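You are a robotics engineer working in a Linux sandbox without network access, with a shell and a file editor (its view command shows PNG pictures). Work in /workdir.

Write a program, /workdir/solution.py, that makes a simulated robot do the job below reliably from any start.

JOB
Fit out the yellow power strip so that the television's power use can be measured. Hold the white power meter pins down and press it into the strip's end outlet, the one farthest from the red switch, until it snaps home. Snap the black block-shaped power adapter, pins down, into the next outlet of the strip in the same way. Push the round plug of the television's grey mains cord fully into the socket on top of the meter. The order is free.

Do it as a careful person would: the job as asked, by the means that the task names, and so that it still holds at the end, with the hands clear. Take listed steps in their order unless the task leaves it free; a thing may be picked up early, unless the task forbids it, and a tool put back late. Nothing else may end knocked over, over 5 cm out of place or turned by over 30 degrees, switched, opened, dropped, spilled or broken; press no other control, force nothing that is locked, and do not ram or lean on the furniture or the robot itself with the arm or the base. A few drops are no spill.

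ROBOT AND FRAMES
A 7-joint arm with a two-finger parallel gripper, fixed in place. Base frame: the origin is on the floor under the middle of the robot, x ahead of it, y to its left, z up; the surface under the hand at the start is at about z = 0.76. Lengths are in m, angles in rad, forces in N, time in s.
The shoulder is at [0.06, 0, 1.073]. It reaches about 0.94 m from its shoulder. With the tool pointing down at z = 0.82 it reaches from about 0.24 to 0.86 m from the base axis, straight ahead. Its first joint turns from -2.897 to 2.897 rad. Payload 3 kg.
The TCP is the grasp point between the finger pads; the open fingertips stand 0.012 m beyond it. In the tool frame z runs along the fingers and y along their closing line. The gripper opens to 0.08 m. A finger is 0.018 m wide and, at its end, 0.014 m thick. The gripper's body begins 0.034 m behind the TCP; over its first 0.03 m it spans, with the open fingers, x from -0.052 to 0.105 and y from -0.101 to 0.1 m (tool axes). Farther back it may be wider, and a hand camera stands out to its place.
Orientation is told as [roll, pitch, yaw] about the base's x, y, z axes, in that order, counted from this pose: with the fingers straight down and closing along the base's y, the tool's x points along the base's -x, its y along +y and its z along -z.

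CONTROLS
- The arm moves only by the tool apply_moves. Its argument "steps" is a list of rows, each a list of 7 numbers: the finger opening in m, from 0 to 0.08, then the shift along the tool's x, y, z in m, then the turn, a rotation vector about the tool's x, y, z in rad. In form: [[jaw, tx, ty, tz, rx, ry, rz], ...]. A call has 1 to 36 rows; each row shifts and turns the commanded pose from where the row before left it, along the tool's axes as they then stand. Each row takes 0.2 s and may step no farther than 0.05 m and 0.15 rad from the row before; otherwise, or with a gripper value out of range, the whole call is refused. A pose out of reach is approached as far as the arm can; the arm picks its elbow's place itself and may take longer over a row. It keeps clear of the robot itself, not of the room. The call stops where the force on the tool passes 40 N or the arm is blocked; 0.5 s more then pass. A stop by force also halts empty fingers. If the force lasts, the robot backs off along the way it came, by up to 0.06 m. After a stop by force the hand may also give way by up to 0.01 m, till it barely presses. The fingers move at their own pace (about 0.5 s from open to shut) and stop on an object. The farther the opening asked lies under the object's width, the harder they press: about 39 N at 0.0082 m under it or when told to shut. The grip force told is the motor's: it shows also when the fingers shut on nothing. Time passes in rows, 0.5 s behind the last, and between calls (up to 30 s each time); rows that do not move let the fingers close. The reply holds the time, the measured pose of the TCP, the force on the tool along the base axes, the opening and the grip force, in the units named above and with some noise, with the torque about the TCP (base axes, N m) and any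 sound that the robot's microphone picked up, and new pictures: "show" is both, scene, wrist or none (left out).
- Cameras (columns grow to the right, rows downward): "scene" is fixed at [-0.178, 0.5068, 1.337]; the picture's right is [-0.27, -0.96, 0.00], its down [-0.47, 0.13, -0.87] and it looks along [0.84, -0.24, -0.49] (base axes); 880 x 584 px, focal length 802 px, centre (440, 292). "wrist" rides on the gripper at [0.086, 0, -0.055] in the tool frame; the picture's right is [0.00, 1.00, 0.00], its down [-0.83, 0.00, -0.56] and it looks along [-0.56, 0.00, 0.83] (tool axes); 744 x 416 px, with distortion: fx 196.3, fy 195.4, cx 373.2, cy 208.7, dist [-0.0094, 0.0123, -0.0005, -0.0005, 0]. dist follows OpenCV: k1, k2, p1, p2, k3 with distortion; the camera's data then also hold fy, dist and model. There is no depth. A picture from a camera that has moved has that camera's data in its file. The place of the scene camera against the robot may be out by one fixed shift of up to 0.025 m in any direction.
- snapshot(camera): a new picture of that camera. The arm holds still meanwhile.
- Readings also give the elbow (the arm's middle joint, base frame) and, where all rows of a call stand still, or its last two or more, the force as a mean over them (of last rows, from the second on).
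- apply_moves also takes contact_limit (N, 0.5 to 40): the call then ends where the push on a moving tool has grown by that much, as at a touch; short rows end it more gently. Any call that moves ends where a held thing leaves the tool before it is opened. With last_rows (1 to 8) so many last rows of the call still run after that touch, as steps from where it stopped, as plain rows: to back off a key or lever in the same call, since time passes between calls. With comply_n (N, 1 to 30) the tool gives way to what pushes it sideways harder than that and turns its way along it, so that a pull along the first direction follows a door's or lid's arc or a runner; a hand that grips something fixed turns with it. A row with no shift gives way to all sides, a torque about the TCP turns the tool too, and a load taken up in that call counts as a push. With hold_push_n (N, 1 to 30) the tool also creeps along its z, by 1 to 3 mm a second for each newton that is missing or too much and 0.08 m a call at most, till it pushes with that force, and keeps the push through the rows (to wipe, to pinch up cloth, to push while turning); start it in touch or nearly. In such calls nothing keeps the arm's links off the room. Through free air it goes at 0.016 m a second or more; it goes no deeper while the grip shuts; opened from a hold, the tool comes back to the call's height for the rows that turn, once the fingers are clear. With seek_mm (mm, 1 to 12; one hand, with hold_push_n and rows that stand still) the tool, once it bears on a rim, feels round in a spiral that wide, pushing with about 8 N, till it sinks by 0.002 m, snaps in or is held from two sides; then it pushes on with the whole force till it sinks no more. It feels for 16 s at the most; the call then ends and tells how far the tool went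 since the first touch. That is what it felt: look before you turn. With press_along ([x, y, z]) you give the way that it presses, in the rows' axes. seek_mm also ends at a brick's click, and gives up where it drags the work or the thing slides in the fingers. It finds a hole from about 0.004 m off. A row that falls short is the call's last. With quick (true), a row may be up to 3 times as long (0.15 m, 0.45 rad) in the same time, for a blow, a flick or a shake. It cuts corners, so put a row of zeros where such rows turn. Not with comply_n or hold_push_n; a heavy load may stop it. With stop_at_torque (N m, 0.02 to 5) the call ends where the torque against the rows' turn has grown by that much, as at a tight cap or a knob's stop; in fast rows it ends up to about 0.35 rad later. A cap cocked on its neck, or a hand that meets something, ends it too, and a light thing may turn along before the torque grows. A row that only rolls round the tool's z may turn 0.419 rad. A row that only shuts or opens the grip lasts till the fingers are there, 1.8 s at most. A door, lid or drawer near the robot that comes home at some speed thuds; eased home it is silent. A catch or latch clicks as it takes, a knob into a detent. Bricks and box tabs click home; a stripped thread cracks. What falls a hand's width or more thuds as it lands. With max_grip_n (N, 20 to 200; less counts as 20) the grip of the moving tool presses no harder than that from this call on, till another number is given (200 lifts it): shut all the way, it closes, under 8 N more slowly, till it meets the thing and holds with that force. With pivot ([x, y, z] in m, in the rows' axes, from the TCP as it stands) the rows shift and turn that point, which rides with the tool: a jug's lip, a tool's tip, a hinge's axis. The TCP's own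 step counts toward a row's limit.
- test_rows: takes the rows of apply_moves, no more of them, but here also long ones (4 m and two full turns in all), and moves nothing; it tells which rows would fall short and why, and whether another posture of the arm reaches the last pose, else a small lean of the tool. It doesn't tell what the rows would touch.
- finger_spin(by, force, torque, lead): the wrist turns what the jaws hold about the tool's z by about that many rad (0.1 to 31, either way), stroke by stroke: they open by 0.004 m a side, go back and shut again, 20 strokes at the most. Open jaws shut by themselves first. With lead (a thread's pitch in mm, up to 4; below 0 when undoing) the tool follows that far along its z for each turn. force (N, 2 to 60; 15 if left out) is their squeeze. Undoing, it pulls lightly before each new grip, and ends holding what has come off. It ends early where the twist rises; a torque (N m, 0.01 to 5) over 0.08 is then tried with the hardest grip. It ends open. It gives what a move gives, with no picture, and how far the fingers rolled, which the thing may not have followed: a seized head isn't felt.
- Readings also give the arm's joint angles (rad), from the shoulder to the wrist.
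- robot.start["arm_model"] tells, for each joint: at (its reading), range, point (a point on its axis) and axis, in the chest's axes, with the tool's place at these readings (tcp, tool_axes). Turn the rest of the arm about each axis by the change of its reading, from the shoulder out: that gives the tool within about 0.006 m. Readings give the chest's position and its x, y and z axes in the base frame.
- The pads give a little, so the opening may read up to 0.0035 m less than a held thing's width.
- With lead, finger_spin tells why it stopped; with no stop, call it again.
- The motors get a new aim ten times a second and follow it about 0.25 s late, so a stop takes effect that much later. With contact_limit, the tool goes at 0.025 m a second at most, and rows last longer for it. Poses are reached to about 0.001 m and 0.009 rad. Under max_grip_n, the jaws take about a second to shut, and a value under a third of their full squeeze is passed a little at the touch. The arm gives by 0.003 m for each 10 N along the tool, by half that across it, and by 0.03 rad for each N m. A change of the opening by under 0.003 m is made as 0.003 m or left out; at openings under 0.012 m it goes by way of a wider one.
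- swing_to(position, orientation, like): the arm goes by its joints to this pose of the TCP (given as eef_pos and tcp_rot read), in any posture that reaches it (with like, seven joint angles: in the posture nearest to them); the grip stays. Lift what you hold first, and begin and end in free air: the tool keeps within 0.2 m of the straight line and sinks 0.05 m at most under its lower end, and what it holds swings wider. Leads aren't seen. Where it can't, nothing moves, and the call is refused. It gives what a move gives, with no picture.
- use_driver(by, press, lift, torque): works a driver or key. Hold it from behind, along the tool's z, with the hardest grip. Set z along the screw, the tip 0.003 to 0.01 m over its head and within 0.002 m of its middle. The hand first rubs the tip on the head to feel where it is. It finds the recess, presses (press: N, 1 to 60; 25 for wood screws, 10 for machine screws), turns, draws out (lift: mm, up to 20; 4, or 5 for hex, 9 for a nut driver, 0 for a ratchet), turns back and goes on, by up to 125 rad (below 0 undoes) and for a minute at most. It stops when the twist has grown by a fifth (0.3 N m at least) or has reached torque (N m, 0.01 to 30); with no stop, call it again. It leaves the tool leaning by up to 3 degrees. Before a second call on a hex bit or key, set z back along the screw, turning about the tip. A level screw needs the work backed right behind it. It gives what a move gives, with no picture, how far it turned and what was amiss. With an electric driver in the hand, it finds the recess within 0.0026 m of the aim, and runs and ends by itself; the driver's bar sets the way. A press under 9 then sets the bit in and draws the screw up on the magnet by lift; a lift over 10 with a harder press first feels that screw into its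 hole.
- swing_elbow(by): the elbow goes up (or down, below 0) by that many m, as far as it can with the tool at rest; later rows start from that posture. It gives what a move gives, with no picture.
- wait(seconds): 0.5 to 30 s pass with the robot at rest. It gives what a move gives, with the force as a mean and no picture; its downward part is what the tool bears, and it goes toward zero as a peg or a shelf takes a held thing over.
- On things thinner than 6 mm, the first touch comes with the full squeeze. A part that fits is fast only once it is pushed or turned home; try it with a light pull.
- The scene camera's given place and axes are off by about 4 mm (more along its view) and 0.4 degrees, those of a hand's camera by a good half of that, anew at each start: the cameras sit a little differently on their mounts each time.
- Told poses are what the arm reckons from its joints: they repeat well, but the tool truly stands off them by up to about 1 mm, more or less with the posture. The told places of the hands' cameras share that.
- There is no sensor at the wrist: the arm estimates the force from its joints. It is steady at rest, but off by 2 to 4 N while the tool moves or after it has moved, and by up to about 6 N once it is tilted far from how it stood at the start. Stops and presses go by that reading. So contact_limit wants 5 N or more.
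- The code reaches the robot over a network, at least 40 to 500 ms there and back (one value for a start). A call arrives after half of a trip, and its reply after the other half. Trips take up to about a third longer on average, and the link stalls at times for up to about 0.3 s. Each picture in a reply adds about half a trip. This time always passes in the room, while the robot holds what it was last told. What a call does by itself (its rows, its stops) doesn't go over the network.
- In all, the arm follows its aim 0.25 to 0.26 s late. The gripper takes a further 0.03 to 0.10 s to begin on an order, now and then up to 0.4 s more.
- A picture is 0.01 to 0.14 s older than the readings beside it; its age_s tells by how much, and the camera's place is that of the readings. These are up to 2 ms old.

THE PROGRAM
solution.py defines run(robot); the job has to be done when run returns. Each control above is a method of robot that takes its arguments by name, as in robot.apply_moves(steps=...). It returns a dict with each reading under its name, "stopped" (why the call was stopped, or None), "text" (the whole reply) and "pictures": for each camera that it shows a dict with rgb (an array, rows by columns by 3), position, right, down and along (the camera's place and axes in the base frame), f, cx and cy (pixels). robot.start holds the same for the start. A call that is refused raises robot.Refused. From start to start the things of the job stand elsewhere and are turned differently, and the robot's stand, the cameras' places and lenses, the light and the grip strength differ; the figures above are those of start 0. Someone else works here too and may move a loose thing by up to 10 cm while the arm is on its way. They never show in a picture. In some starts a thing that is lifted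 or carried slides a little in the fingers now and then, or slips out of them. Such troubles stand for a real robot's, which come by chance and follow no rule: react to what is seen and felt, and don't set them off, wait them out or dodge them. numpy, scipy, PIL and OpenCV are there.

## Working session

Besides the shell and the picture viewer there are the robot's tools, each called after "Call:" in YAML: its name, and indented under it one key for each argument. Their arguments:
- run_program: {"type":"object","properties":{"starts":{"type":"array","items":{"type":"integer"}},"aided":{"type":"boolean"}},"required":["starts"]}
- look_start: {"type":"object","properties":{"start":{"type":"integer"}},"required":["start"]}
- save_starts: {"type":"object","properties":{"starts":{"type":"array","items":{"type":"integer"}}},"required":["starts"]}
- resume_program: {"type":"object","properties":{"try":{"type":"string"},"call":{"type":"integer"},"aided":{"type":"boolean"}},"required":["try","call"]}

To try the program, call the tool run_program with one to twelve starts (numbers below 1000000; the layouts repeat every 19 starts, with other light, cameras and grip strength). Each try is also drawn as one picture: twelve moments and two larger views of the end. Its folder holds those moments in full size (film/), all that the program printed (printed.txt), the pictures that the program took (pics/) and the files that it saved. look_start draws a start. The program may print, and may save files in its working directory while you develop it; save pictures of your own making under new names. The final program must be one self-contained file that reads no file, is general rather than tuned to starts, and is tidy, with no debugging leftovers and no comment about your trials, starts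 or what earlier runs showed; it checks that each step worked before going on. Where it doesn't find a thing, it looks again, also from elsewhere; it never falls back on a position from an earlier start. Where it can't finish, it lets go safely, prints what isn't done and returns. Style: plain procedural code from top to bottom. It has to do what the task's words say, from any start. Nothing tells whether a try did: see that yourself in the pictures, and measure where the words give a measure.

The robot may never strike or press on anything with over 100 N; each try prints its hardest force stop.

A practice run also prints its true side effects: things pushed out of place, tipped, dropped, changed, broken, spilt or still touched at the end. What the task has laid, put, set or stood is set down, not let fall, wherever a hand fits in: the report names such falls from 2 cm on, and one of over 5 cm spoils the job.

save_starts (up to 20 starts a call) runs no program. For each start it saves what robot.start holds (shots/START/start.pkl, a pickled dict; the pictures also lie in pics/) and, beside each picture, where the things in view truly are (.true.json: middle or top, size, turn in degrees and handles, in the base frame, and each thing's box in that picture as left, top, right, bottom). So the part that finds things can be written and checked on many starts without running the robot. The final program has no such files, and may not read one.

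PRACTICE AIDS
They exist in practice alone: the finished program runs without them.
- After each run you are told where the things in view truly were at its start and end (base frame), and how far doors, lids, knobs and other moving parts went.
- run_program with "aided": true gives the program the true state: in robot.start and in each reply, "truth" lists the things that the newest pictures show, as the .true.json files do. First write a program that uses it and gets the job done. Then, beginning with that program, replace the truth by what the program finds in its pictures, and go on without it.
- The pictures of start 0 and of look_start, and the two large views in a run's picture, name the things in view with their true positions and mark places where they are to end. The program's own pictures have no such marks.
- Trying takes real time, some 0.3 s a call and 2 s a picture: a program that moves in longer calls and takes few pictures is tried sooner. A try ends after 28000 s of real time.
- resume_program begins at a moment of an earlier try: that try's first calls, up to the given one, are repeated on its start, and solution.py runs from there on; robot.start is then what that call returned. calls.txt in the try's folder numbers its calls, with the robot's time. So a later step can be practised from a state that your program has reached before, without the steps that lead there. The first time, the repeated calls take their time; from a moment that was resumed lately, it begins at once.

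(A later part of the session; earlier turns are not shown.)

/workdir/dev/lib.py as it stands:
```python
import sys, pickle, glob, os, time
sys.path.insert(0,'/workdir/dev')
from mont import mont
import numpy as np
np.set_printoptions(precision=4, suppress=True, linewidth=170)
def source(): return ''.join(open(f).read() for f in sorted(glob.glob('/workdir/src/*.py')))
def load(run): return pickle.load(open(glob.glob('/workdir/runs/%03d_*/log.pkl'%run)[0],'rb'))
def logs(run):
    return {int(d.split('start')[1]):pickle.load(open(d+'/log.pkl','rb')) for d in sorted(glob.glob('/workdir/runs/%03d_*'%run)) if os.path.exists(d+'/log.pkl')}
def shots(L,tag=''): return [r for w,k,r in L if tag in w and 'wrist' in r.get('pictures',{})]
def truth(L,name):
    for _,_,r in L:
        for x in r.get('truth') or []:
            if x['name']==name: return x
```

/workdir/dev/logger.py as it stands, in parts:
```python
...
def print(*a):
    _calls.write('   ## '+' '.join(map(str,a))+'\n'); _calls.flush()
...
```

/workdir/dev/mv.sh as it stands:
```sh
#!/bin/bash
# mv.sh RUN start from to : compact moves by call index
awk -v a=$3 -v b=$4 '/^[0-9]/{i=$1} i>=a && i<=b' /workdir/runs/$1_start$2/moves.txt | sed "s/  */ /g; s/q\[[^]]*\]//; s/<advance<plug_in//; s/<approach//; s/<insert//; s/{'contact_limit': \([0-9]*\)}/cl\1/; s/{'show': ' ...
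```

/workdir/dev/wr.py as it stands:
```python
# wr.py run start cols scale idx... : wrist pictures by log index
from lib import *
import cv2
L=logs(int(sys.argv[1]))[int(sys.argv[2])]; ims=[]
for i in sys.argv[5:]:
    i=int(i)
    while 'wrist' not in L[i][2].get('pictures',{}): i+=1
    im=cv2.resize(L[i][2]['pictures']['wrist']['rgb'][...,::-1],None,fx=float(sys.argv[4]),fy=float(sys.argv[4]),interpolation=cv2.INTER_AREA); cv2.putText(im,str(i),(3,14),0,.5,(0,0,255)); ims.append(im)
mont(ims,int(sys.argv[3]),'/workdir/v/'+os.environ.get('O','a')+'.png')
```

View /workdir/v/a.png

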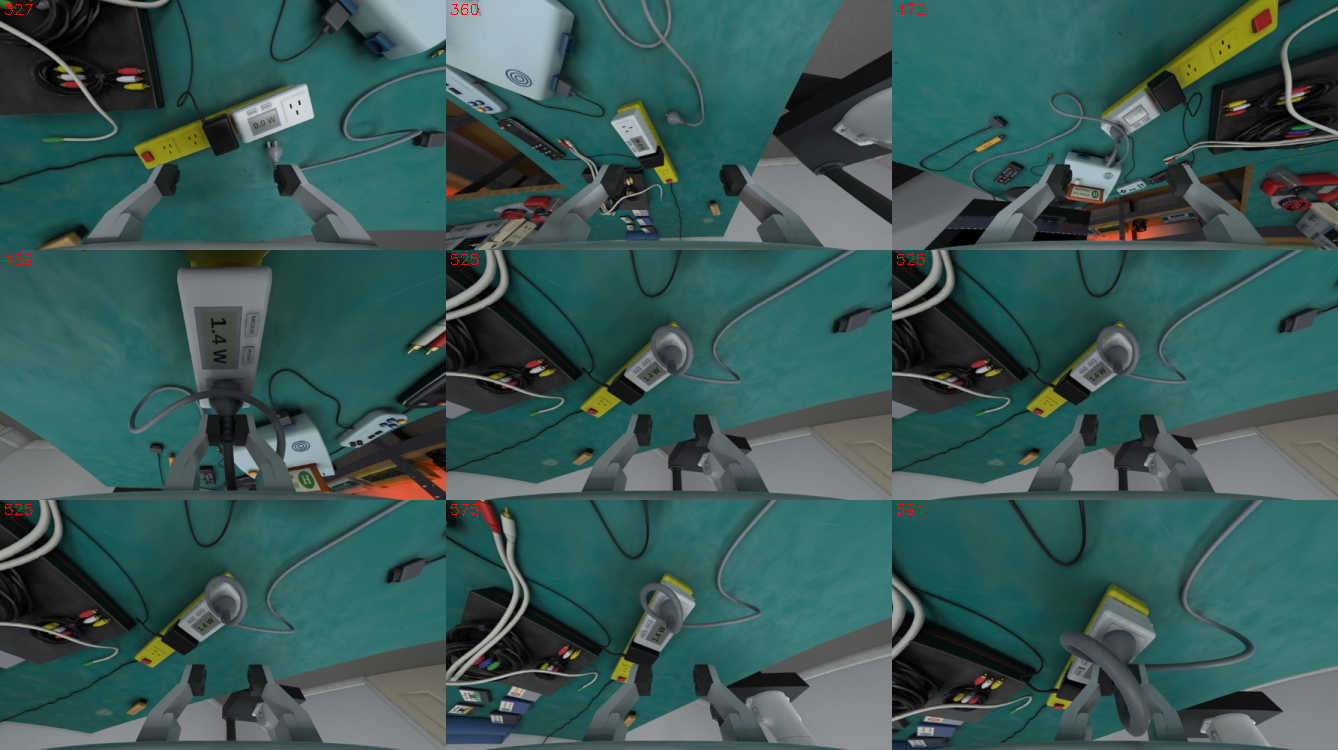

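```bash
cd /workdir/dev; W=190 ./mv.sh 048 1916 385 445 | grep "##\|press\|let_go" | grep -v "rise_freely" | head -60; grep -h -A1 "## in socket television" ../runs/04[4-8]*/moves.txt | tr -d '\n' | sed 's/## in socket television plug/\n/g; s/## depth//g; s/--//g; s/  */ /g' | awk '{gsub(/\[/,"");gsub(/\]/,""); if ($2*$2+$3*$3<200) print $1,$4}' | sort | tr '\n' '|'
```

```text
 ## held 0.96 [-0.2 -0.1 -0.3 -0.5 0. 0.4]
 ## truth plug: dyaw 4 tilt 40/41 d [ 0. -0. -0.]
 ## transport [10, 10, 10, 10, 10, 10, 10, 10, 10, 10, 10, 10]
 ## held 0.97 [-0.1 -0.1 -0.1 -0.4 0.4 0.5]
 ## truth plug: dyaw 3 tilt 31/32 d [ 0. -0. 0.]
 ## transport [10, 10, 10, 10, 10, 10, 10, 10, 10, 10, 10, 10]
 ## held 0.75 [-0.1 0.1 -0.1 -1. 0.6 -0.1]
 ## truth plug: dyaw 3 tilt 21/23 d [-0. 0. 0.]
 ## transport [9, 10, 10, 10, 10, 10, 10, 10, 10, 10, 10, 10]
 ## held 0.62 [ 0.1 0. -0. -0.3 0.7 0. ]
 ## truth plug: dyaw 3 tilt 12/13 d [ 0. 0. -1.]
 ## transport [10, 10, 15, 15, 15, 15, 18, 19, 18, 17, 25, 66]
 ## held 0.62 [ 0.3 0. 0.3 0.2 -0.2 -0.4]
 ## truth plug: dyaw 3 tilt 3/3 d [0. 0. 0.]
 ## transport [66, 30, 67, 82]
 ## held 0.7 [ 0.1 0.2 -0.1 0.6 0.7 0.3]
 ## truth plug: dyaw 3 tilt 2/2 d [ 1. -1. -0.]
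 ## transport [82, 85, 87, 90]
 ## held 0.6 [-0. 0.2 -0.2 -0.2 0.3 0.1]
 ## truth plug: dyaw 3 tilt 1/1 d [ 0. -1. 0.]
 ## transport [89, 87, 88, 88]
 ## held 0.51 [ 0. 0.1 -0. 0.1 -0.5 0.1]
 ## truth plug: dyaw 3 tilt 1/0 d [ 0. -1. -1.]
 ## socket 0 [0.9 0.1 0. 0. 0. 1.4]
 ## held 0.55 [ 0. 0.1 -0.1 -0. 0.8 0.1]
 ## truth plug: dyaw 4 tilt 1/1 d [ 0. -1. -0.]
 ## touch 15.7
 ## seek [ 1.2 -0.9 6.1 0.7 -0.3 0.4] it sank and bears again, or is held from t
406 lower<press_home cl32 n12 p[0.6018, 0.4249, 0.8842] r[ 2.2 -19.3 -32.6] F[-5.1, -5.7, 25.6] op0.0109  snap
407 press_home  n2 p[0.6019, 0.4251, 0.8841] r[ 2.2 -19.3 -32.6] F[-5.0, -5.4, 25.4] op0.0109  
 ## press 32 snap 0.8 [-5.0, -5.4, 25.4]
408 bear<press_home<advance  n1 p[0.6019, 0.4252, 0.8841] r[ 2.2 -19.3 -32.6] F[-4.6, -5.1, 25.1] op0.0109  
409 bear<press_home  n1 p[0.6019, 0.4251, 0.8841] r[ 2.3 -19.3 -32.7] F[-0.6, -0.9, 13.5] op0.0109  
410 bear<press_home<advance  n1 p[0.6019, 0.4251, 0.8841] r[ 2.3 -19.3 -32.7] F[-0.6, -1.0, 13.5] op0.0109  
411 bear<press_home  n1 p[0.6018, 0.425, 0.8841] r[ 2.3 -19.3 -32.7] F[1.4, 1.4, 6.3] op0.0109  
412 bear<press_home<advance  n1 p[0.6018, 0.425, 0.8841] r[ 2.3 -19.2 -32.7] F[1.1, 1.0, 6.3] op0.0109  
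413 bear<press_home  n1 p[0.6017, 0.4248, 0.8841] r[ 2.3 -19.2 -32.7] F[2.5, 2.9, 3.5] op0.0109  
414 bear<press_home<advance  n1 p[0.6016, 0.4247, 0.8841] r[ 2.3 -19.2 -32.7] F[2.0, 2.7, 3.9] op0.0109  
415 set_jaw<let_go  n4 p[0.6017, 0.425, 0.8842] r[ 2.1 -19.2 -32.6] F[1.2, -0.4, -1.4] op0.035  
 ## rise [0.8, 0.1, -1.6]
 ## rise [1.7, -0.3, -1.2]
 ## rise [0.6, 1.1, -0.4]
 ## rise [-0.6, 0.5, 0.7]
 ## rise [1.6, -0.5, -0.9]
 ## still adapter 0.68 -0.3
 ## still power meter 0.84 1.3
 ## in socket television plug 0.33
 ## depth [ 3.5 -1.1 8.5 -4. -4.6 -3. ]
 ## depth [ 3.5 -1.1 8.5 -4. -4.6 -3. ]
 |0.33 8.5|0.34 7.|0.35 8.6|0.39 7.|0.71 0.6|0.73 -0.1|0.74 -0.2|0.75 0.1|0.77 -0.2|0.82 -0.1|0.82 -0.1|0.82 -0.7|0.82 0.1|0.82 0.2|0.82 0.6|0.83 -0.4|0.83 0.|0.83 0.4|0.83 0.4|0.83 0.5|0.83 0.5|0.83 0.8|0.83 0.9|0.84 -0.1|0.84 -0.3|0.84 -0.6|0.84 -0.6|0.84 0.1|0.84 0.3|0.84 0.4|0.84 0.5|0.84 0.5|0.84 0.6|0.84 0.7|0.85 -0.1|0.85 -0.3|0.85 -0.4|0.85 0.1|0.85 0.2|0.85 0.5|0.85 1.|0.86 -0.|0.86 0.|
```

```bash
cd /workdir/dev; W=150 ./mv.sh 048 1913 296 352 | grep -v "bear\|look<tr\|## transport\|## held\|## socket"; python3 wr.py 48 1913 3 0.6 298 314 328 342 370 410
```

```text
 ## truth plug: dyaw -6 tilt 4/3 d [-0. 0. 1.]
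297 transport cl12 n3 p[0.6201, 0.4816, 0.9085] r[ -0.4 6.3 -40.5] F[0.5, 0.0, -0.4] op0.0105  
 ## truth plug: dyaw -6 tilt 2/0 d [-0. -0. 1.]
299 move<carry<transport cl12 n1 p[0.6198, 0.4812, 0.9123] r[ -0.8 6.2 -39.9] F[0.0, -0.8, -0.9] op0.0105  
300 look  n1 p[0.6199, 0.4811, 0.9118] r[ -0.8 6.2 -39.8] F[-0.3, -0.8, -1.0] op0.0105  
 ## truth plug: dyaw -7 tilt 2/1 d [ 0. -0. 1.]
301 move<carry cl12 n3 p[0.603, 0.498, 0.91] r[ -0.2 7. -39.1] F[1.3, -0.5, -0.5] op0.0105  
302 move<carry<feel_in<advance cl12 n1 p[0.6029, 0.4969, 0.9038] r[ -0.6 7.3 -39.2] F[0.7, -0.6, -1.0] op0.0105  
303 move<carry<feel_in<advance cl12 n1 p[0.6032, 0.4981, 0.9029] r[ -0.3 7.1 -39. ] F[-0.4, -1.3, -0.6] op0.0105  
304 move<carry<feel_in<advance cl12 n1 p[0.6026, 0.4969, 0.9035] r[ -0.3 7.1 -39. ] F[-0.1, -0.4, -1.4] op0.0105  
305 lower<feel_in cl6 n6 p[0.6027, 0.497, 0.901] r[ -0.3 7.1 -39. ] F[-0.6, 0.0, -0.5] op0.0105  stopped in row 4: the force on the tool changed by as
 ## touch 17.5
306 feel_in {'hold_push_n': 12, 'seek_mm': 4} n3 p[0.6024, 0.4975, 0.9004] r[ -0.7 6.8 -39.9] F[0.6, -3.1, 9.1] op0.0105  
 ## seek [-0.3 -0.7 16.9 -0.3 -0.3 -0.8] 
310 move<carry cl12 n2 p[0.601, 0.4977, 0.9107] r[ -0.8 6.9 -39.3] F[0.3, -1.3, -0.8] op0.0105  
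311 transport cl12 n3 p[0.6124, 0.4901, 0.909] r[ -0.4 7.3 -39.2] F[0.2, 0.1, -0.8] op0.0105  
 ## truth plug: dyaw -12 tilt 0/1 d [ 0. 0. -0.]
313 transport cl12 n3 p[0.6215, 0.4822, 0.9104] r[ -0.3 6.6 -39. ] F[0.0, -1.1, -0.5] op0.0105  
 ## truth plug: dyaw -12 tilt 1/0 d [ 1. -1. -0.]
315 move<carry<transport cl12 n1 p[0.6224, 0.4828, 0.9114] r[ -0.7 6.8 -39. ] F[-0.1, -0.8, 0.4] op0.0105  
316 look  n1 p[0.6223, 0.4828, 0.9112] r[ -0.7 6.8 -39. ] F[-0.4, -0.9, 0.1] op0.0105  
 ## truth plug: dyaw -12 tilt 1/0 d [ 0. -0. 0.]
317 move<carry cl12 n3 p[0.6032, 0.4973, 0.9088] r[ -0.9 6.3 -46.9] F[2.2, -0.4, -1.2] op0.0105  
318 move<carry<feel_in<advance cl12 n1 p[0.603, 0.4979, 0.9031] r[ -0.7 6.8 -47.3] F[1.6, 0.4, -0.8] op0.0105  
319 lower<feel_in cl6 n6 p[0.6031, 0.4981, 0.9001] r[ -0.6 6.8 -47.3] F[-0.1, 0.4, -0.6] op0.0105  stopped in row 6: the force on the tool changed by 
 ## touch 16.8
320 feel_in {'hold_push_n': 12, 'seek_mm': 4} n3 p[0.604, 0.4977, 0.8994] r[ -0.5 7. -47.6] F[0.0, 0.7, 7.9] op0.0105  
 ## seek [ 0.4 0.8 16.1 0.3 0.5 -0.3] 
324 move<carry cl12 n2 p[0.604, 0.4962, 0.9107] r[ -0.7 6.6 -47.5] F[1.5, -0.4, -0.7] op0.0105  
325 transport cl12 n3 p[0.6192, 0.4797, 0.9086] r[ -0.6 6.6 -47.5] F[0.1, 0.6, 0.1] op0.0105  
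 ## truth plug: dyaw -16 tilt 0/1 d [ 1. -1. -0.]
327 move<carry<transport cl12 n1 p[0.6188, 0.4806, 0.9105] r[ -1.1 5.6 -46.9] F[1.1, -0.9, -1.2] op0.0105  
328 look  n1 p[0.6189, 0.4805, 0.9104] r[ -1.1 5.7 -47. ] F[0.9, -0.8, -1.1] op0.0105  
 ## truth plug: dyaw -15 tilt 1/1 d [ 0. 0. -0.]
329 move<carry cl12 n5 p[0.6039, 0.4967, 0.9092] r[ -0.2 6.1 -30.7] F[0.4, -2.2, -1.0] op0.0105  
330 move<carry<feel_in<advance cl12 n1 p[0.6024, 0.4976, 0.9035] r[ -0.5 5.7 -30.6] F[0.4, -0.5, -0.8] op0.0105  
331 move<carry<feel_in<advance cl12 n1 p[0.6024, 0.4976, 0.9033] r[ -0.5 5.7 -30.6] F[0.5, -0.5, -0.9] op0.0105  
332 lower<feel_in cl6 n6 p[0.6026, 0.4977, 0.8995] r[ -0.5 5.7 -30.6] F[0.9, -0.5, 0.4] op0.0105  stopped in row 5: the force on the tool changed by a
 ## touch 16.4
333 feel_in {'hold_push_n': 12, 'seek_mm': 4} n3 p[0.6027, 0.4965, 0.8994] r[ 0.1 5.9 -30.3] F[1.4, 0.9, 6.0] op0.0105  
 ## seek [ 0.4 -0.5 16.3 0.4 0. 0.2] 
335 move<carry cl12 n2 p[0.6017, 0.4958, 0.9076] r[ 0. 5.9 -30.3] F[1.4, -0.7, -1.8] op0.0105  
336 transport cl12 n3 p[0.6129, 0.4902, 0.9095] r[ -0.5 5.9 -30.6] F[0.8, 0.1, -0.7] op0.0105  
 ## truth plug: dyaw -33 tilt 0/0 d [ 0. -0. 0.]
338 transport cl12 n2 p[0.6237, 0.4853, 0.9086] r[ -0.1 5.6 -30.1] F[-0.7, -1.0, -1.5] op0.0105  
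 ## truth plug: dyaw -33 tilt 0/0 d [ 1. 0. -1.]
340 move<carry<transport cl12 n1 p[0.6234, 0.4862, 0.9111] r[ 0.2 5.3 -30.1] F[-0.3, -0.4, -1.2] op0.0105  
341 look  n1 p[0.6232, 0.4861, 0.9109] r[ 0.2 5.4 -30.1] F[-0.2, -0.4, -1.2] op0.0105  
 ## truth plug: dyaw -33 tilt 0/0 d [ 0. 0. -1.]
342 move<carry cl12 n7 p[0.6023, 0.4973, 0.9081] r[ -0.2 4.8 -54.1] F[1.3, -1.1, -0.3] op0.0105  
343 move<carry<feel_in<advance cl12 n1 p[0.6033, 0.4979, 0.9033] r[ -0.1 4.8 -54.6] F[1.3, -0.8, -0.7] op0.0105  
344 move<carry<feel_in<advance cl12 n1 p[0.6034, 0.4968, 0.9028] r[ 0.1 5.3 -54.5] F[1.0, -1.1, -0.9] op0.0105  
345 move<carry<feel_in<advance cl12 n1 p[0.603, 0.498, 0.9025] r[ -0.1 4.8 -53.9] F[1.4, -1.5, -0.3] op0.0105  
346 lower<feel_in cl6 n6 p[0.6033, 0.498, 0.8993] r[ -0.1 4.8 -53.9] F[1.6, 0.1, 0.7] op0.0105  stopped in row 5: the force on the tool changed by as 
 ## touch 16.4
347 feel_in {'hold_push_n': 12, 'seek_mm': 4} n3 p[0.6033, 0.4991, 0.899] r[ 0.1 4.8 -53.1] F[-1.4, -1.7, 7.4] op0.0105  
 ## seek [-0.3 1.6 16.1 0. -0.2 1.2] 
351 move<carry cl12 n2 p[0.6034, 0.4999, 0.9099] r[ 0.1 4.8 -54.1] F[1.2, -0.6, -0.6] op0.0105  
352 transport cl12 n3 p[0.6106, 0.4881, 0.9077] r[ 0.2 4.8 -54.1] F[0.9, 0.0, -1.2] op0.0105  
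```

View /workdir/v/a.png

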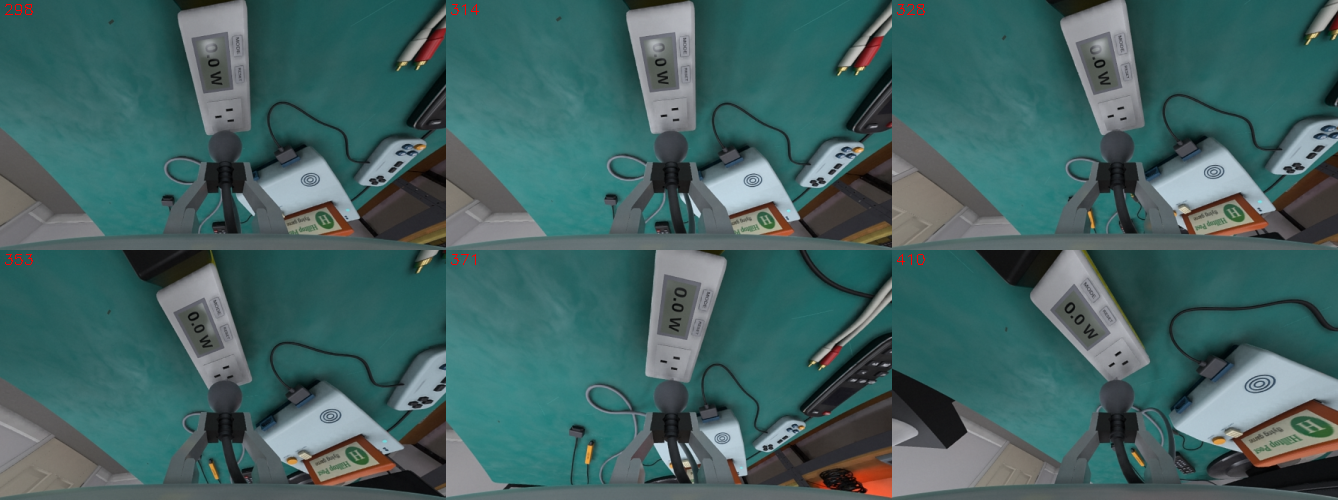

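```bash
cd /workdir/dev; cat > t56.py <<'E'
# outcome of each plug seek against the true twist error (true plug yaw - socket yaw), drift, lateral offset
import glob,pickle,numpy as np,sys,os
from scipy.spatial.transform import Rotation as Ro
out=[]
def at(last,r):
    d=Ro.from_euler('xyz',r['tcp_rot'])*last[1].inv(); v=d.apply([np.cos(np.radians(last[0])),np.sin(np.radians(last[0])),0]); return np.degrees(np.arctan2(v[1],v[0]))
for f in sorted(glob.glob('/workdir/runs/0[2-9][0-9]_*/log.pkl')):
    if int(f.split('/')[-2][:3])<int(sys.argv[1]): continue
    c='/tmp/seek_%s.pkl'%f.split('/')[-2]
    if os.path.exists(c): out+=pickle.load(open(c,'rb')); continue
    try: L=pickle.load(open(f,'rb'))
    except Exception: continue
    last=None; sy=None; o=[]; pend=None
    for i,(w,k,r) in enumerate(L):
        if r.get('pictures'):
            for x in r.get('truth') or []:
                if x['name']=='television plug':
                    if pend is not None and last: pend['drift']=(x['yaw']-at(last,r)+180)%360-180; pend=None
                    last=(x['yaw'],Ro.from_euler('xyz',r['tcp_rot']))
                if x['name']=='power meter': sy=x['yaw']
        if w.startswith('lower<feel_in') and 0.008<r['opening']<0.013 and last:
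            e=(at(last,r)-sy+180)%360-180
            nx=[x[0] for x in L[i+1:i+3]]; ok=any('press_home' in n for n in nx)
            o.append(dict(e=e,ok=ok,run=f.split('/')[-2],i=i,drift=np.nan,off=np.linalg.norm(np.subtract(L[i+1][2]['eef_pos'],r['eef_pos'])[:2])*1e3,t=L[i+1][2]['time_s']-r['time_s'],text=L[i+1][2]['text']))
            pend=None if ok else o[-1]
    pickle.dump(o,open(c,'wb')); out+=o; del L
out.sort(key=lambda o:o['e'])
print(' '.join('%.0f%s'%(o['e'],'*' if o['ok'] else '(%+.0f)'%o['drift']) for o in out if abs(o['e'])<50))
print('offsets ok',np.round(sorted(o['off'] for o in out if o['ok']),1))
print('times ok',np.round(sorted(o['t'] for o in out if o['ok']),0))
print('times fail',np.round(sorted(o['t'] for o in out if not o['ok']),0)[::5])
print([o['text'][:500] for o in out if not o['ok']][20])
E
python3 t56.py 28
```

```text
-45(-3) -42(+2) -42(+5) -40(-1) -37(-0) -37(+5) -36(+1) -30(-0) -28(+3) -23(+7) -22(+1) -16(-3) -15(+1) -14(+4) -13(+2) -11(+1) -11* -10(+0) -7(+1) -7(+3) -7(-1) -7(+5) -6* -6(-3) -5(+12) -5* -5* -5* -5* -5(-2) -5* -4* -4* -4* -4* -4* -4* -4(-3) -3* -3* -3* -3* -2* -2* -2* -2* -2(+0) -2(+4) -2* -2(+8) -2* -1* -1* -1* -1* -1* -1* -1* -1(+7) -1* -1* -1* -1* -0* -0* -0* -0* -0* 0* 0* 0* 0* 1* 1* 1* 1* 1* 1* 1* 1* 1* 1* 1* 2* 2* 2* 2* 2* 2* 2* 3* 3(+2) 3(+9) 3* 3* 4(+1) 4(+11) 4(+4) 4* 5(+9) 6* 7(+5) 7(+8) 7* 9(+1) 9(+2) 9(+4) 10(+2) 10(+0) 11(+9) 11(+1) 15(+9) 16(+2) 17(+3) 17(+4) 17(+7) 18(+2) 20(+9) 20(+1) 23(+12) 24(+1) 28(+1) 29(+1) 31(+2) 34(-0) 36(+1) 41(+4) 43(-1) 43(+1) 46(+6)
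offsets ok [0.3 0.4 0.6 0.6 0.7 0.8 0.8 0.9 1.  1.  1.  1.  1.1 1.1 1.2 1.4 1.4 1.5
 1.6 1.6 1.6 1.6 1.8 1.8 1.9 1.9 1.9 2.  2.  2.1 2.1 2.2 2.3 2.3 2.4 2.5
 2.5 2.5 2.5 2.5 2.6 2.6 2.7 2.7 2.8 2.8 2.9 2.9 2.9 3.  3.1 3.3 3.4 3.5
 3.5 3.6 3.8 3.8 3.9 4.  4.1 4.4 4.4 4.7 5.  5.  6.7]
times ok [ 2.  2.  3.  3.  3.  3.  3.  3.  4.  4.  4.  4.  4.  4.  4.  4.  4.  4.
  5.  5.  5.  5.  5.  5.  5.  5.  5.  5.  5.  5.  5.  5.  5.  5.  5.  5.
  6.  6.  6.  6.  6.  6.  6.  6.  6.  6.  6.  6.  7.  7.  7.  7.  8.  9.
 10. 10. 11. 12. 16. 17. 17. 17. 17. 17. 17. 18. 19.]
times fail [17. 17. 17. 17. 17. 17. 17. 17. 17. 17. 17. 17. 18. 18.]
time_s: 478.2
eef_pos: [0.6021, 0.4972, 0.9025]
tcp_rot: [0.026, -0.584, -0.326]
force: [-1.5, -0.2, 6.3]
mean force: [-0.48, 1.31, 7.16]
torque: [-0.04, 0.19, 0.0]
opening: 0.0103
grasp_force: 33.3
joint angles: [1.728, 1.229, -1.197, 1.607, 0.787, 0.735, 0.824]
elbow: [0.0871, 0.316, 1.151]
joints allow a turn about the tool's z of: [1.396, -5.236]
the tool went since the first touch: [0.0003, 0.0002, -0.0011]
chest position: [-0.0003, -0.0001, 1.0731]
chest axes: [[1.0, 0.0, 0.0002], [0.0, 1.
```

```bash
cd /workdir/dev; cat > t60.py <<'E'
import numpy as np
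rng=np.random.default_rng(0); N=200000
def P(e): return np.interp(e,[-13,-8,-5.5,-4,2,4,7,9],[0,.12,.55,.88,.9,.5,.2,0])
def D(e): return np.interp(e,[-30,-10,-3,5,22,30],[1.2,1.5,4,6,5,1.7])+rng.normal(0,3,len(e))
def prior(): return np.where(rng.random(N)<.82,rng.normal(-1,3.2,N),rng.normal(0,20,N))
def score(seq):
    e=prior(); w=np.ones(N); out=[]
    for t in seq:
        w=w*(1-P(e-t)); e=e+D(e-t); out.append(1-w.mean())
    return np.round(out,3)
e=prior(); w=np.ones(N); seq=[]
for k in range(9):
    T=np.arange(-50,70,1); t=T[np.argmax([(w*P(e-t)).sum() for t in T])]; seq.append(int(t)); w=w*(1-P(e-t)); e=e+D(e-t)
print(seq,score(seq))
for s in ((0,8,-8,16,-16,24,-24,32,-32),(0,10,0,24,-4,38,-8,50,-12),(0,8,0,20,-4,32,16,44,-8),(0,9,0,21,-3,33,18,45,-6)): print(s,score(s))
E
python3 t60.py
```

```text
[0, 3, 19, -4, 38, -13, 18, 36, 60] [0.676 0.769 0.825 0.864 0.889 0.906 0.925 0.936 0.945]
(0, 8, -8, 16, -16, 24, -24, 32, -32) [0.678 0.768 0.815 0.846 0.859 0.873 0.879 0.887 0.89 ]
(0, 10, 0, 24, -4, 38, -8, 50, -12) [0.676 0.761 0.831 0.856 0.88  0.899 0.912 0.921 0.93 ]
(0, 8, 0, 20, -4, 32, 16, 44, -8) [0.676 0.766 0.828 0.851 0.875 0.894 0.903 0.918 0.932]
(0, 9, 0, 21, -3, 33, 18, 45, -6) [0.675 0.763 0.83  0.852 0.875 0.893 0.903 0.917 0.93 ]
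```

```bash
cd /workdir; wc -l src/*; cat src/e_find.py
```

```text
   18 src/a_head.py
   76 src/b_geom.py
   63 src/b_things.py
  161 src/c_arm.py
  215 src/d_see.py
  243 src/e_find.py
  457 src/f_grasp.py
  108 src/f_plug.py
  108 src/g_insert.py
  114 src/h_main.py
 1563 total
# ---------------------------------------------------------------- finding

def lowest(thing, pose):
    """The height of the thing's lowest point above the table."""
    return place(pose, np.vstack(thing.parts + thing.feet))[:, 2].min() - state.table


def resting(thing, spot, attitude, floor=0.0):
    """The pose of a thing that rests at this spot, on the table or on something as high as the floor."""
    pose = frame(spot) @ attitude @ inv(frame(thing.anchor))
    return shift(z=floor - lowest(thing, pose)) @ pose


def best_fit(views, thing, spot, floor=0.0):
    """Fit the thing at a spot, starting from every way in which it may lie; give its pose and share."""
    def doubts(pose):
        return [(lowest(thing, pose) - floor) / (0.001 if len(views) == 1 else 0.008)]

    guesses = [fit(views, thing, resting(thing, spot, turn("z", yaw) @ attitude, floor), (12, 8, 5), doubts)
               for attitude in thing.rests for yaw in range(0, 360, thing.yaw_step)]
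    guesses.sort(key=lambda guess: -guess[1])
    return max((fit(views, thing, pose @ shift(x=slide), doubts=doubts) for pose, _ in guesses[:4]
                for slide in (0, -0.012, 0.012, -0.025, 0.025)), key=lambda guess: guess[1])


def spots(views, thing, middle, half):
    """Places level with the middle where the views show a patch of the thing's colour and size; nearest first."""
    grain = 0.002
    points = grid(frame(middle), half, grain)
    seen = sum(sample(view.clear, project(view, points)) for view in views)
    marked = sum(sample(thing.mark(view) * view.clear, project(view, points)) for view in views)
    patches = cv2.morphologyEx(np.uint8((marked == seen) & (seen > 0)), cv2.MORPH_CLOSE, np.ones((3, 3)))
    girth = cv2.GaussianBlur(cv2.distanceTransform(patches, cv2.DIST_L2, 5), (0, 0), 1) * grain
    peaks = (girth == cv2.dilate(girth, np.ones((21, 21)))) & (girth > thing.girth[0]) & (girth < thing.girth[1])
    found = []
    for row, column in np.argwhere(peaks):
        spot, ring = points[row, column], int(2.2 * girth[row, column] / grain)
        around = patches[max(row - ring, 0):row + ring + 1, max(column - ring, 0):column + ring + 1]
        if 0.3 < norm(spot[:2]) < 0.95 and around.mean() < 0.65:
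            found.append(spot)
    return sorted(found, key=lambda spot: norm(spot - middle))


def sightings(view, thing):
    """Poses that the thing may have in an overview, the likeliest first."""
    below = [*view.told[:2, 3], state.table + 0.03]
    found = [best_fit([view], thing, spot) for spot in spots([view], thing, below, 0.5)]
    return [pose for pose, share in sorted(found, key=lambda entry: -entry[1]) if share > 0.45]


def viewpoint(spot, yaw, lean=0.0, height=0.11):
    """A tool pose over a spot, with a yaw that is counted from the arm's own direction."""
    return drawn_in(tool_at(spot + [0, 0, height], heading(spot) + yaw, lean))


def look_round(spot):
    return [look(viewpoint(spot, yaw, height=0.125)) for yaw in (160, 40, -80)]


def look_wide(spot):
    """Look toward a spot from farther out, to see what stands round it."""
    for yaw in (-20, 100, 195):
        back = spot - 0.08 * turn("z", heading(spot) + yaw)[:3, 0]
        look(viewpoint(back, yaw, height=state.table + state.headroom - spot[2]))


def slots_in(views, guess, sockets, reach, turns):
    """For each socket of a thing that a view shows: the view, the slots in the thing's frame, and their pixels."""
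    seen = [(view, place(socket, PINS), find_slots(view, guess @ socket, reach, turns))
            for view in views for socket in sockets]
    return [entry for entry in seen if entry[2] is not None]


def calibrate(views, strip):
    """Find the strip, the table's height and how the camera sits, from the outlets' slots."""
    seen = slots_in(views, strip, SOCKETS[:2], 0.016, (0,))
    if len({id(view) for view, _, _ in seen}) < 4:
        return None

    def placed(values):
        return strip @ nudge([*values[6:9], 0, 0, values[9]])

    def misses(values):
        state.mount = nudge(values[:6])
        return np.concatenate([(project(view, place(placed(values), slots)) - pixels).ravel()
                               for view, slots, pixels in seen] + [values[:6] / 0.02])

    values = least_squares(misses, np.zeros(10), x_scale=0.01, loss="soft_l1", f_scale=0.3).x
    if misses(values).std() > 0.45:
        state.mount = np.eye(4)
        return None
    state.table, state.calibrated = placed(values)[2, 3] - PLATE_HEIGHT, True
    return placed(values)


def measure_sockets(views, guess, sockets, reach=0.012):
    """Correct the place and yaw of a thing by the slots of its sockets; None if none is seen."""
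    seen = slots_in(views, guess, sockets, reach, (0, -8, 8))
    if not seen:
        return None

    def placed(values):
        return guess @ nudge([values[0], values[1], 0, 0, 0, values[2]])

    answer = least_squares(lambda values: np.concatenate(
        [(project(view, place(placed(values), slots)) - pixels).ravel() for view, slots, pixels in seen]),
        np.zeros(3), x_scale=0.01, loss="soft_l1", f_scale=0.5)
    return placed(answer.x) if np.median(abs(answer.fun)) < 1 else None


def like_poses(thing, pose):
    """The poses in which a box-shaped thing has nearly the same silhouette."""
    quarter = 90 if thing is ADAPTER else 180
    middle = frame(thing.anchor)
    return [pose @ middle @ turn("z", end) @ turn("y", side) @ inv(middle)
            for end in (0, 180) for side in range(0, 360, quarter)]


def stub_darkness(views, pose):
    """How much darker than its surroundings the place of the adapter's cord stub is."""
    darkness = []
    for view in views:
        free = view.clear & (1 - cv2.dilate(cover(view, [place(pose, ADAPTER.parts[0])]), np.ones((3, 3))))
        stub = cover(view, [place(pose, CORD_STUB)])
        around = cv2.dilate(stub, np.ones((11, 11))) & (1 - cv2.dilate(stub, np.ones((5, 5)))) & free
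        if (stub & free).sum() > 8 and around.any():
            darkness.append(1 - view.bright[stub & free > 0].mean() / np.median(view.bright[around > 0]))
    return np.mean(darkness) if darkness else 0.0


def right_way_round(views, thing, pose):
    """Tell by pins, slots and cord which of the like poses the adapter or the meter has; None if none fits."""
    def signs(pose):
        pins = [pin_evidence(view, thing, pose)[0] for view in views]
        worth = sum(evidence - 0.4 for evidence in pins if evidence)
        if thing is ADAPTER:
            return worth + 2 * stub_darkness(views, pose)
        facing = [view for view in views if (inv(pose @ METER_SOCKET) @ view.told)[2, 3] > 0.03]
        return worth + sum(find_slots(view, pose @ METER_SOCKET, 0.004) is not None for view in facing)

    print("signs", np.round(sorted(map(signs, like_poses(thing, pose)))[::-1][:3], 2))
    pose = max(like_poses(thing, pose), key=signs)
    return fit(views, thing, pose, (4, 3, 2))[0] if signs(pose) > 0.25 else None


def inspect_strip(pose):
    """Look at the strip from close by; give its exact pose, or None if it is not there."""
    pose = shift(*pose[:2, 3], state.table + PLATE_HEIGHT) @ turn("z", heading(pose[:3, 0]))
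    stations = (-0.12, 170, -20), (-0.06, 100, 0), (-0.12, 30, -15), (-0.02, 10, 20), (-0.06, -80, 0)
    views = [look(viewpoint(place(pose, (along, 0, 0)), yaw, lean, 0.16 if METER in state.home else 0.1))
             for along, yaw, lean in stations]
    return measure_sockets(views, pose, SOCKETS, 0.016) if state.calibrated else calibrate(views, pose)


def depth_in(socket, pose):
    """How far a thing's face stands over a socket that its pins are in; infinite if they are not."""
    offset = step_between(socket, pose)
    print("depth", np.round(offset * [1e3, 1e3, 1e3, 57.3, 57.3, 57.3], 1))
    entered = norm(offset[:2]) < 0.015 and -0.005 < offset[2] < PIN_LENGTH - 0.004 and tilt_of(pose) < 12
    return offset[2] if entered else np.inf


def seen_in_socket(views, thing, guess):
    """The pose of a thing whose pins the views show in its socket, or None.

    The plug's cord may hide much of its outline; then it counts that the socket's slots are covered.
    """
    socket, (pose, share) = state.places[STRIP.name] @ thing.seat, fit(views, thing, guess)
    print("in socket", thing.name, round(share, 2))
    if np.isinf(depth_in(socket, pose)) or share < 0.3:
        return None
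    return pose if share > 0.5 or thing is PLUG and not slots_in(views, socket, SOCKETS[:1], 0.012, (0,)) else None


def by_strip(point):
    """Whether a point lies over the strip or close beside it."""
    return inside(place(inv(state.places[STRIP.name]), point) * [1, 1, 0], STRIP, 0.07)


def make_out(views, thing, guess):
    """The pose and share of the thing that the views show near a guess, on the table or on top of the others."""
    def worth(entry):
        ceiling = 0.1 if by_strip(place(entry[0], thing.anchor)) else 0.03
        return entry[1] * (-0.01 < lowest(thing, entry[0]) < ceiling)

    best, spot = fit(views, thing, guess), place(guess, thing.anchor)
    for floor in (0, PLATE_HEIGHT, PLATE_HEIGHT + METER_SOCKET[2, 3]):
        middle = np.r_[spot[:2], state.table + floor + 0.025]
        for near in spots(views, thing, middle, 0.16)[:2] or [middle]:
            if worth(best) < 0.75 and (floor == 0 or by_strip(near)):
                best = max(best, best_fit(views, thing, near, floor), key=worth)
    return best[0], worth(best)


def inspect(thing, pose):
    """Look round the place of a pose from close by; give the thing's exact pose, or None if it is not there."""
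    if thing is STRIP:
        return inspect_strip(pose)
    for _ in range(2):
        spot = place(pose, thing.anchor)
        views = look_round(spot)
        seated = seen_in_socket(views, thing, pose)
        if seated is not None:
            return seated
        pose, share = make_out(views, thing, pose)
        print("inspect", thing.name, round(share, 2), np.round(place(pose, thing.anchor), 3), round(tilt_of(pose)), round(lowest(thing, pose), 3))
        if share < 0.45 or norm(place(pose, thing.anchor)[:2] - spot[:2]) < 0.04:
            break
    if share < 0.64:
        return None
    return pose if thing is PLUG else right_way_round(views, thing, pose)


def guesses_for(thing):
    """Where the thing was last known to be, and then what one overview after another shows."""
    if thing.name in state.places:
        yield state.places[thing.name]
    near = state.places.get(thing.name, state.places.get(STRIP.name, hand()))[:3, 3]
    for swing, radius in ((0, 0.52), (-20, 0.45), (15, 0.66), (-45, 0.6), (45, 0.45)):
        azimuth = heading(near) + swing
        lookout = tool_at(place(turn("z", azimuth), (radius, 0, state.table + 0.32)), azimuth + 180, -25)
        yield from sightings(look(drawn_in(lookout)), thing)[:2]


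def note(thing, pose):
    """Keep a thing's pose in mind; what is plugged into the strip goes with the strip."""
    state.places[thing.name] = pose
    for seated in state.home:
        state.places[seated.name] = state.places[STRIP.name] @ seated.seat


def find(thing):
    for guess in guesses_for(thing):
        try:
            pose = inspect(thing, guess)
        except OutOfReach:
            continue
        if pose is not None:
            note(thing, pose)
            return pose
    raise Trouble(f"the {thing.name} was not found")
```

```bash
cd /workdir; cat src/g_insert.py src/h_main.py
```

```text
# ---------------------------------------------------------------- plugging in

def height_over(socket):
    """How far the held thing's face stands over the socket's plate."""
    return (inv(socket) @ hand() @ state.load.held)[2, 3]


def lower(distance, limit):
    """Go along the pins until the push has grown by the limit."""
    count = int(distance / 0.002) + 1
    send([np.r_[downward() * distance / count, 0, 0, 0]] * count, contact_limit=limit)


def has_snapped():
    return state.task in state.snapped


def rock():
    """Push on the held thing and rock it on its face until it snaps, in case it is cocked in the slots."""
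    held, last = state.load.held, np.eye(4)
    angles = (4, 7) if state.load.thing is PLUG else (2, 3)
    for angle, side in [(0, 0), *product(angles, range(0, 360, 60)), (0, 0)]:
        tipped = held @ turn("z", side) @ turn("y", angle) @ turn("z", -side) @ inv(held)
        smooth = send([step_between(last, tipped) / 4] * 4, hold_push_n=25, press_along=downward().tolist())
        print("rock", angle, side, has_snapped(), state.reply["force"])
        check_held()
        if has_snapped() or not smooth:
            break
        last = tipped
    bear(0)


def press_home(socket):
    """Push on the held thing until it snaps or the push is as hard as it may be; tell whether its pins went in."""
    start = height_over(socket)
    for give in (0.016, 0.02):
        lower(max(height_over(socket), 0) + give, 32)
        rest(2)
        print("press", 32 if give < 0.02 else 35, "snap" * has_snapped(), round(height_over(socket) * 1000, 1), state.reply["force"])
        bear(0)
        if has_snapped():
            return True
        check_held()
        if height_over(socket) < -0.008:
            raise Trouble("the socket is no longer where it was")
    sunk = start - height_over(socket)
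    measure_held(look())
    if np.isinf(depth_in(socket, hand() @ state.load.held)):
        return False
    rock()
    return has_snapped() or sunk > 0.002


def feel_in(socket):
    """Lower the held thing onto the socket and feel for the slots; tell whether the pins went in."""
    carry(socket @ shift(z=PIN_LENGTH + 0.004), within=0.0006)
    lower(0.011, 6)
    entered = max(height_over(socket), PIN_LENGTH) - 0.004
    print("touch", round(height_over(socket) * 1000, 1))
    if height_over(socket) > entered:
        rest(3, hold_push_n=12, seek_mm=4, press_along=downward().tolist())
        print("seek", np.round(step_between(socket, hand() @ state.load.held) * [1e3, 1e3, 1e3, 57.3, 57.3, 57.3], 1), str(state.reply["stopped"])[17:60])
    check_held()
    return height_over(socket) < entered


def sight_socket(views, socket):
    """The socket's pose by the newest view that shows its slots, as long as the last view bears that out."""
    thing = state.load.thing
    base, outlets = (METER, SOCKETS[3:]) if thing is PLUG else (STRIP, SOCKETS[:3])
    for index, (view, reach) in enumerate(product(views[:-5:-1], (0.012, 0.045))):
        seen = measure_sockets([view], socket, [inv(thing.seat) @ outlet for outlet in outlets], reach)
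        if seen is not None and (index == 0 or stands_at(base, seen @ inv(thing.seat), views[-1])):
            print("socket", index, np.round(step_between(socket, seen) * [1e3, 1e3, 1e3, 57.3, 57.3, 57.3], 1))
            return seen
    check_unmoved(base, socket @ inv(thing.seat), views[-1])
    return socket


def approach(socket):
    """Carry the held thing to just over the socket, following that if it has been moved; give the socket's pose."""
    load = state.load
    for _ in range(3):
        aside = stand_off(socket @ inv(load.held)) * (load.thing is PLUG)
        expected, socket = socket, sight_socket(transport(frame(aside) @ socket @ shift(z=PIN_LENGTH + 0.012)), socket)
        note(STRIP, socket @ inv(load.thing.seat))
        if gap(expected, socket)[0] < 0.012:
            return socket
    raise Trouble("the socket does not stay in its place")


def insert(socket):
    """Carry the held thing to the socket and press it in; the round plug may have twisted in the fingers."""
    load, socket = state.load, approach(socket)
    twists = (0, 8, -8, 16, -16, 24, -24, 32, -32) if load.thing is PLUG else (0, 0, 0)
    for twist in np.diff(twists, prepend=0):
        if not measure_held(look()):
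            raise Trouble(f"the {load.thing.name} cannot be made out in the fingers")
        load.held = load.held @ turn("z", twist)
        carry(socket @ shift(z=PIN_LENGTH + 0.01))
        if feel_in(socket) and press_home(socket):
            return
        bear(0)
        carry(shift(z=0.012) @ hand() @ load.held)
        socket = approach(socket)
    raise Trouble(f"the pins of the {load.thing.name} do not find the slots")


# ---------------------------------------------------------------- the job

def put_back():
    """After a mishap, set down whatever is still in the fingers and lift the hand clear."""
    load = state.load
    if load is not None and state.reply["opening"] > 0.004:
        try:
            bear(0)
            if gap(hand() @ load.held, load.taken)[0] > 0.008:
                as_taken = load.taken @ load.way.tool @ load.held
                as_taken = shift(z=lowest(load.thing, load.taken) - lowest(load.thing, as_taken)) @ as_taken
                set_down(load.taken if can_reach(load.taken @ inv(load.held)) else as_taken)
        except Trouble as trouble:
            print(f"While putting it back: {trouble}.")
        if state.reply["opening"] > 0.004:
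            move(shift(z=-0.12) @ hand(), stride=0.005, contact_limit=5)
            let_go()
    state.load = None
    if load is not None:
        set_jaw(load.way.opening)
    move(over(hand(), 0.07), stride=0.02, within=0.01)


def choose_grip(thing, pose, socket):
    """The best grip that suits both where the thing lies and its socket, or None."""
    options = []
    for way, cost in islice(usable_grips(thing, pose, pressing_grips(thing, pose)), 40):
        cost += wrist_turn(pose @ way.tool, socket @ way.tool) / 3
        if suits_socket(thing, socket, way):
            options.append((cost, way))
        elif thing is PLUG and suits_socket(thing, socket, grip(upright(way.tool), way.width)):
            options.append((cost + 300, way))
    return min(options, key=lambda option: option[0])[1] if options else None


def check_seated(thing):
    """Look whether a thing is home now, and whether those before it still are."""
    strip = state.places[STRIP.name]
    views = look_round(place(strip @ thing.seat, thing.anchor))
    for other in list(state.home):
        pose, share = fit(views, other, strip @ other.seat)
        print("still", other.name, round(share, 2), round(1000 * (pose - strip @ other.seat)[2, 3], 1))
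        if share > 0.7 and pose[2, 3] > (strip @ other.seat)[2, 3] + SEATED:
            state.home.remove(other)
    pose = seen_in_socket(views, thing, strip @ thing.seat)
    if has_snapped() and pose is not None and depth_in(strip @ thing.seat, pose) < SEATED:
        state.home.append(thing)


def advance(thing):
    """Take a thing from wherever it is a step on toward its socket."""
    state.views.clear()
    state.task = thing.name
    state.jaw, state.swivel, state.headroom = OPEN, 0.1, 0.25 if METER in state.home else 0.2
    socket = find(STRIP) @ thing.seat
    pose = find(thing)
    depth = depth_in(socket, pose)
    if has_snapped() and depth < SEATED:
        state.home.append(thing)
        return
    state.snapped.discard(thing.name)
    look_wide(place(pose, thing.anchor))
    survey(thing)
    if thing is PLUG and np.isfinite(depth):
        pose = socket @ shift(z=depth)
    elif thing is PLUG and any(usable_grips(PLUG, pose, neck_grips(pose))):
        pose = find_twist(pose)
        survey(PLUG)
    way = choose_grip(thing, pose, socket)
    if way is None and thing is PLUG:
        state.swivel = 1.3
        way = choose_grip(thing, pose, socket)
    tried, state.remedy = state.remedy, None
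    crowded = way and thing is not PLUG and np.isinf(depth) and hand_crowding(pose @ way.tool, way.opening, thing) > 8
    if way is None or crowded and tried is not turn_over:
        leans = thing is METER and abs(pose[2, 1]) > 0.4 and pose[2, 2] > (0.3 if tried is tip_up else -0.3)
        state.remedy = tip_up if leans and tip_up(pose) else turn_over
        if state.remedy is turn_over:
            turn_over(thing, pose, socket)
        return
    take(thing, pose, way)
    if np.isfinite(depth):
        press_home(socket)
    else:
        if thing is PLUG:
            straighten(socket)
        insert(socket)
    let_go()
    check_seated(thing)


def plug_in(thing):
    """Get one thing home, starting afresh after each mishap."""
    for _ in range(5):
        try:
            advance(thing)
        except (Trouble, state.robot.Refused) as trouble:
            print(f"Starting afresh: {trouble}.")
            put_back()
        if thing in state.home:
            note(STRIP, state.places[STRIP.name])
            return


def run(robot):
    begin(robot)
    for _ in range(3):
        for thing in THINGS:
            if thing not in state.home and (thing is not PLUG or METER in state.home):
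                plug_in(thing)
    with suppress(OutOfReach):
        move(drawn_in(raised(hand(), 0.3)), within=0.01)
    for thing in THINGS:
        print(f"The {thing.name} is {'' if thing in state.home else 'NOT '}plugged in.")
```

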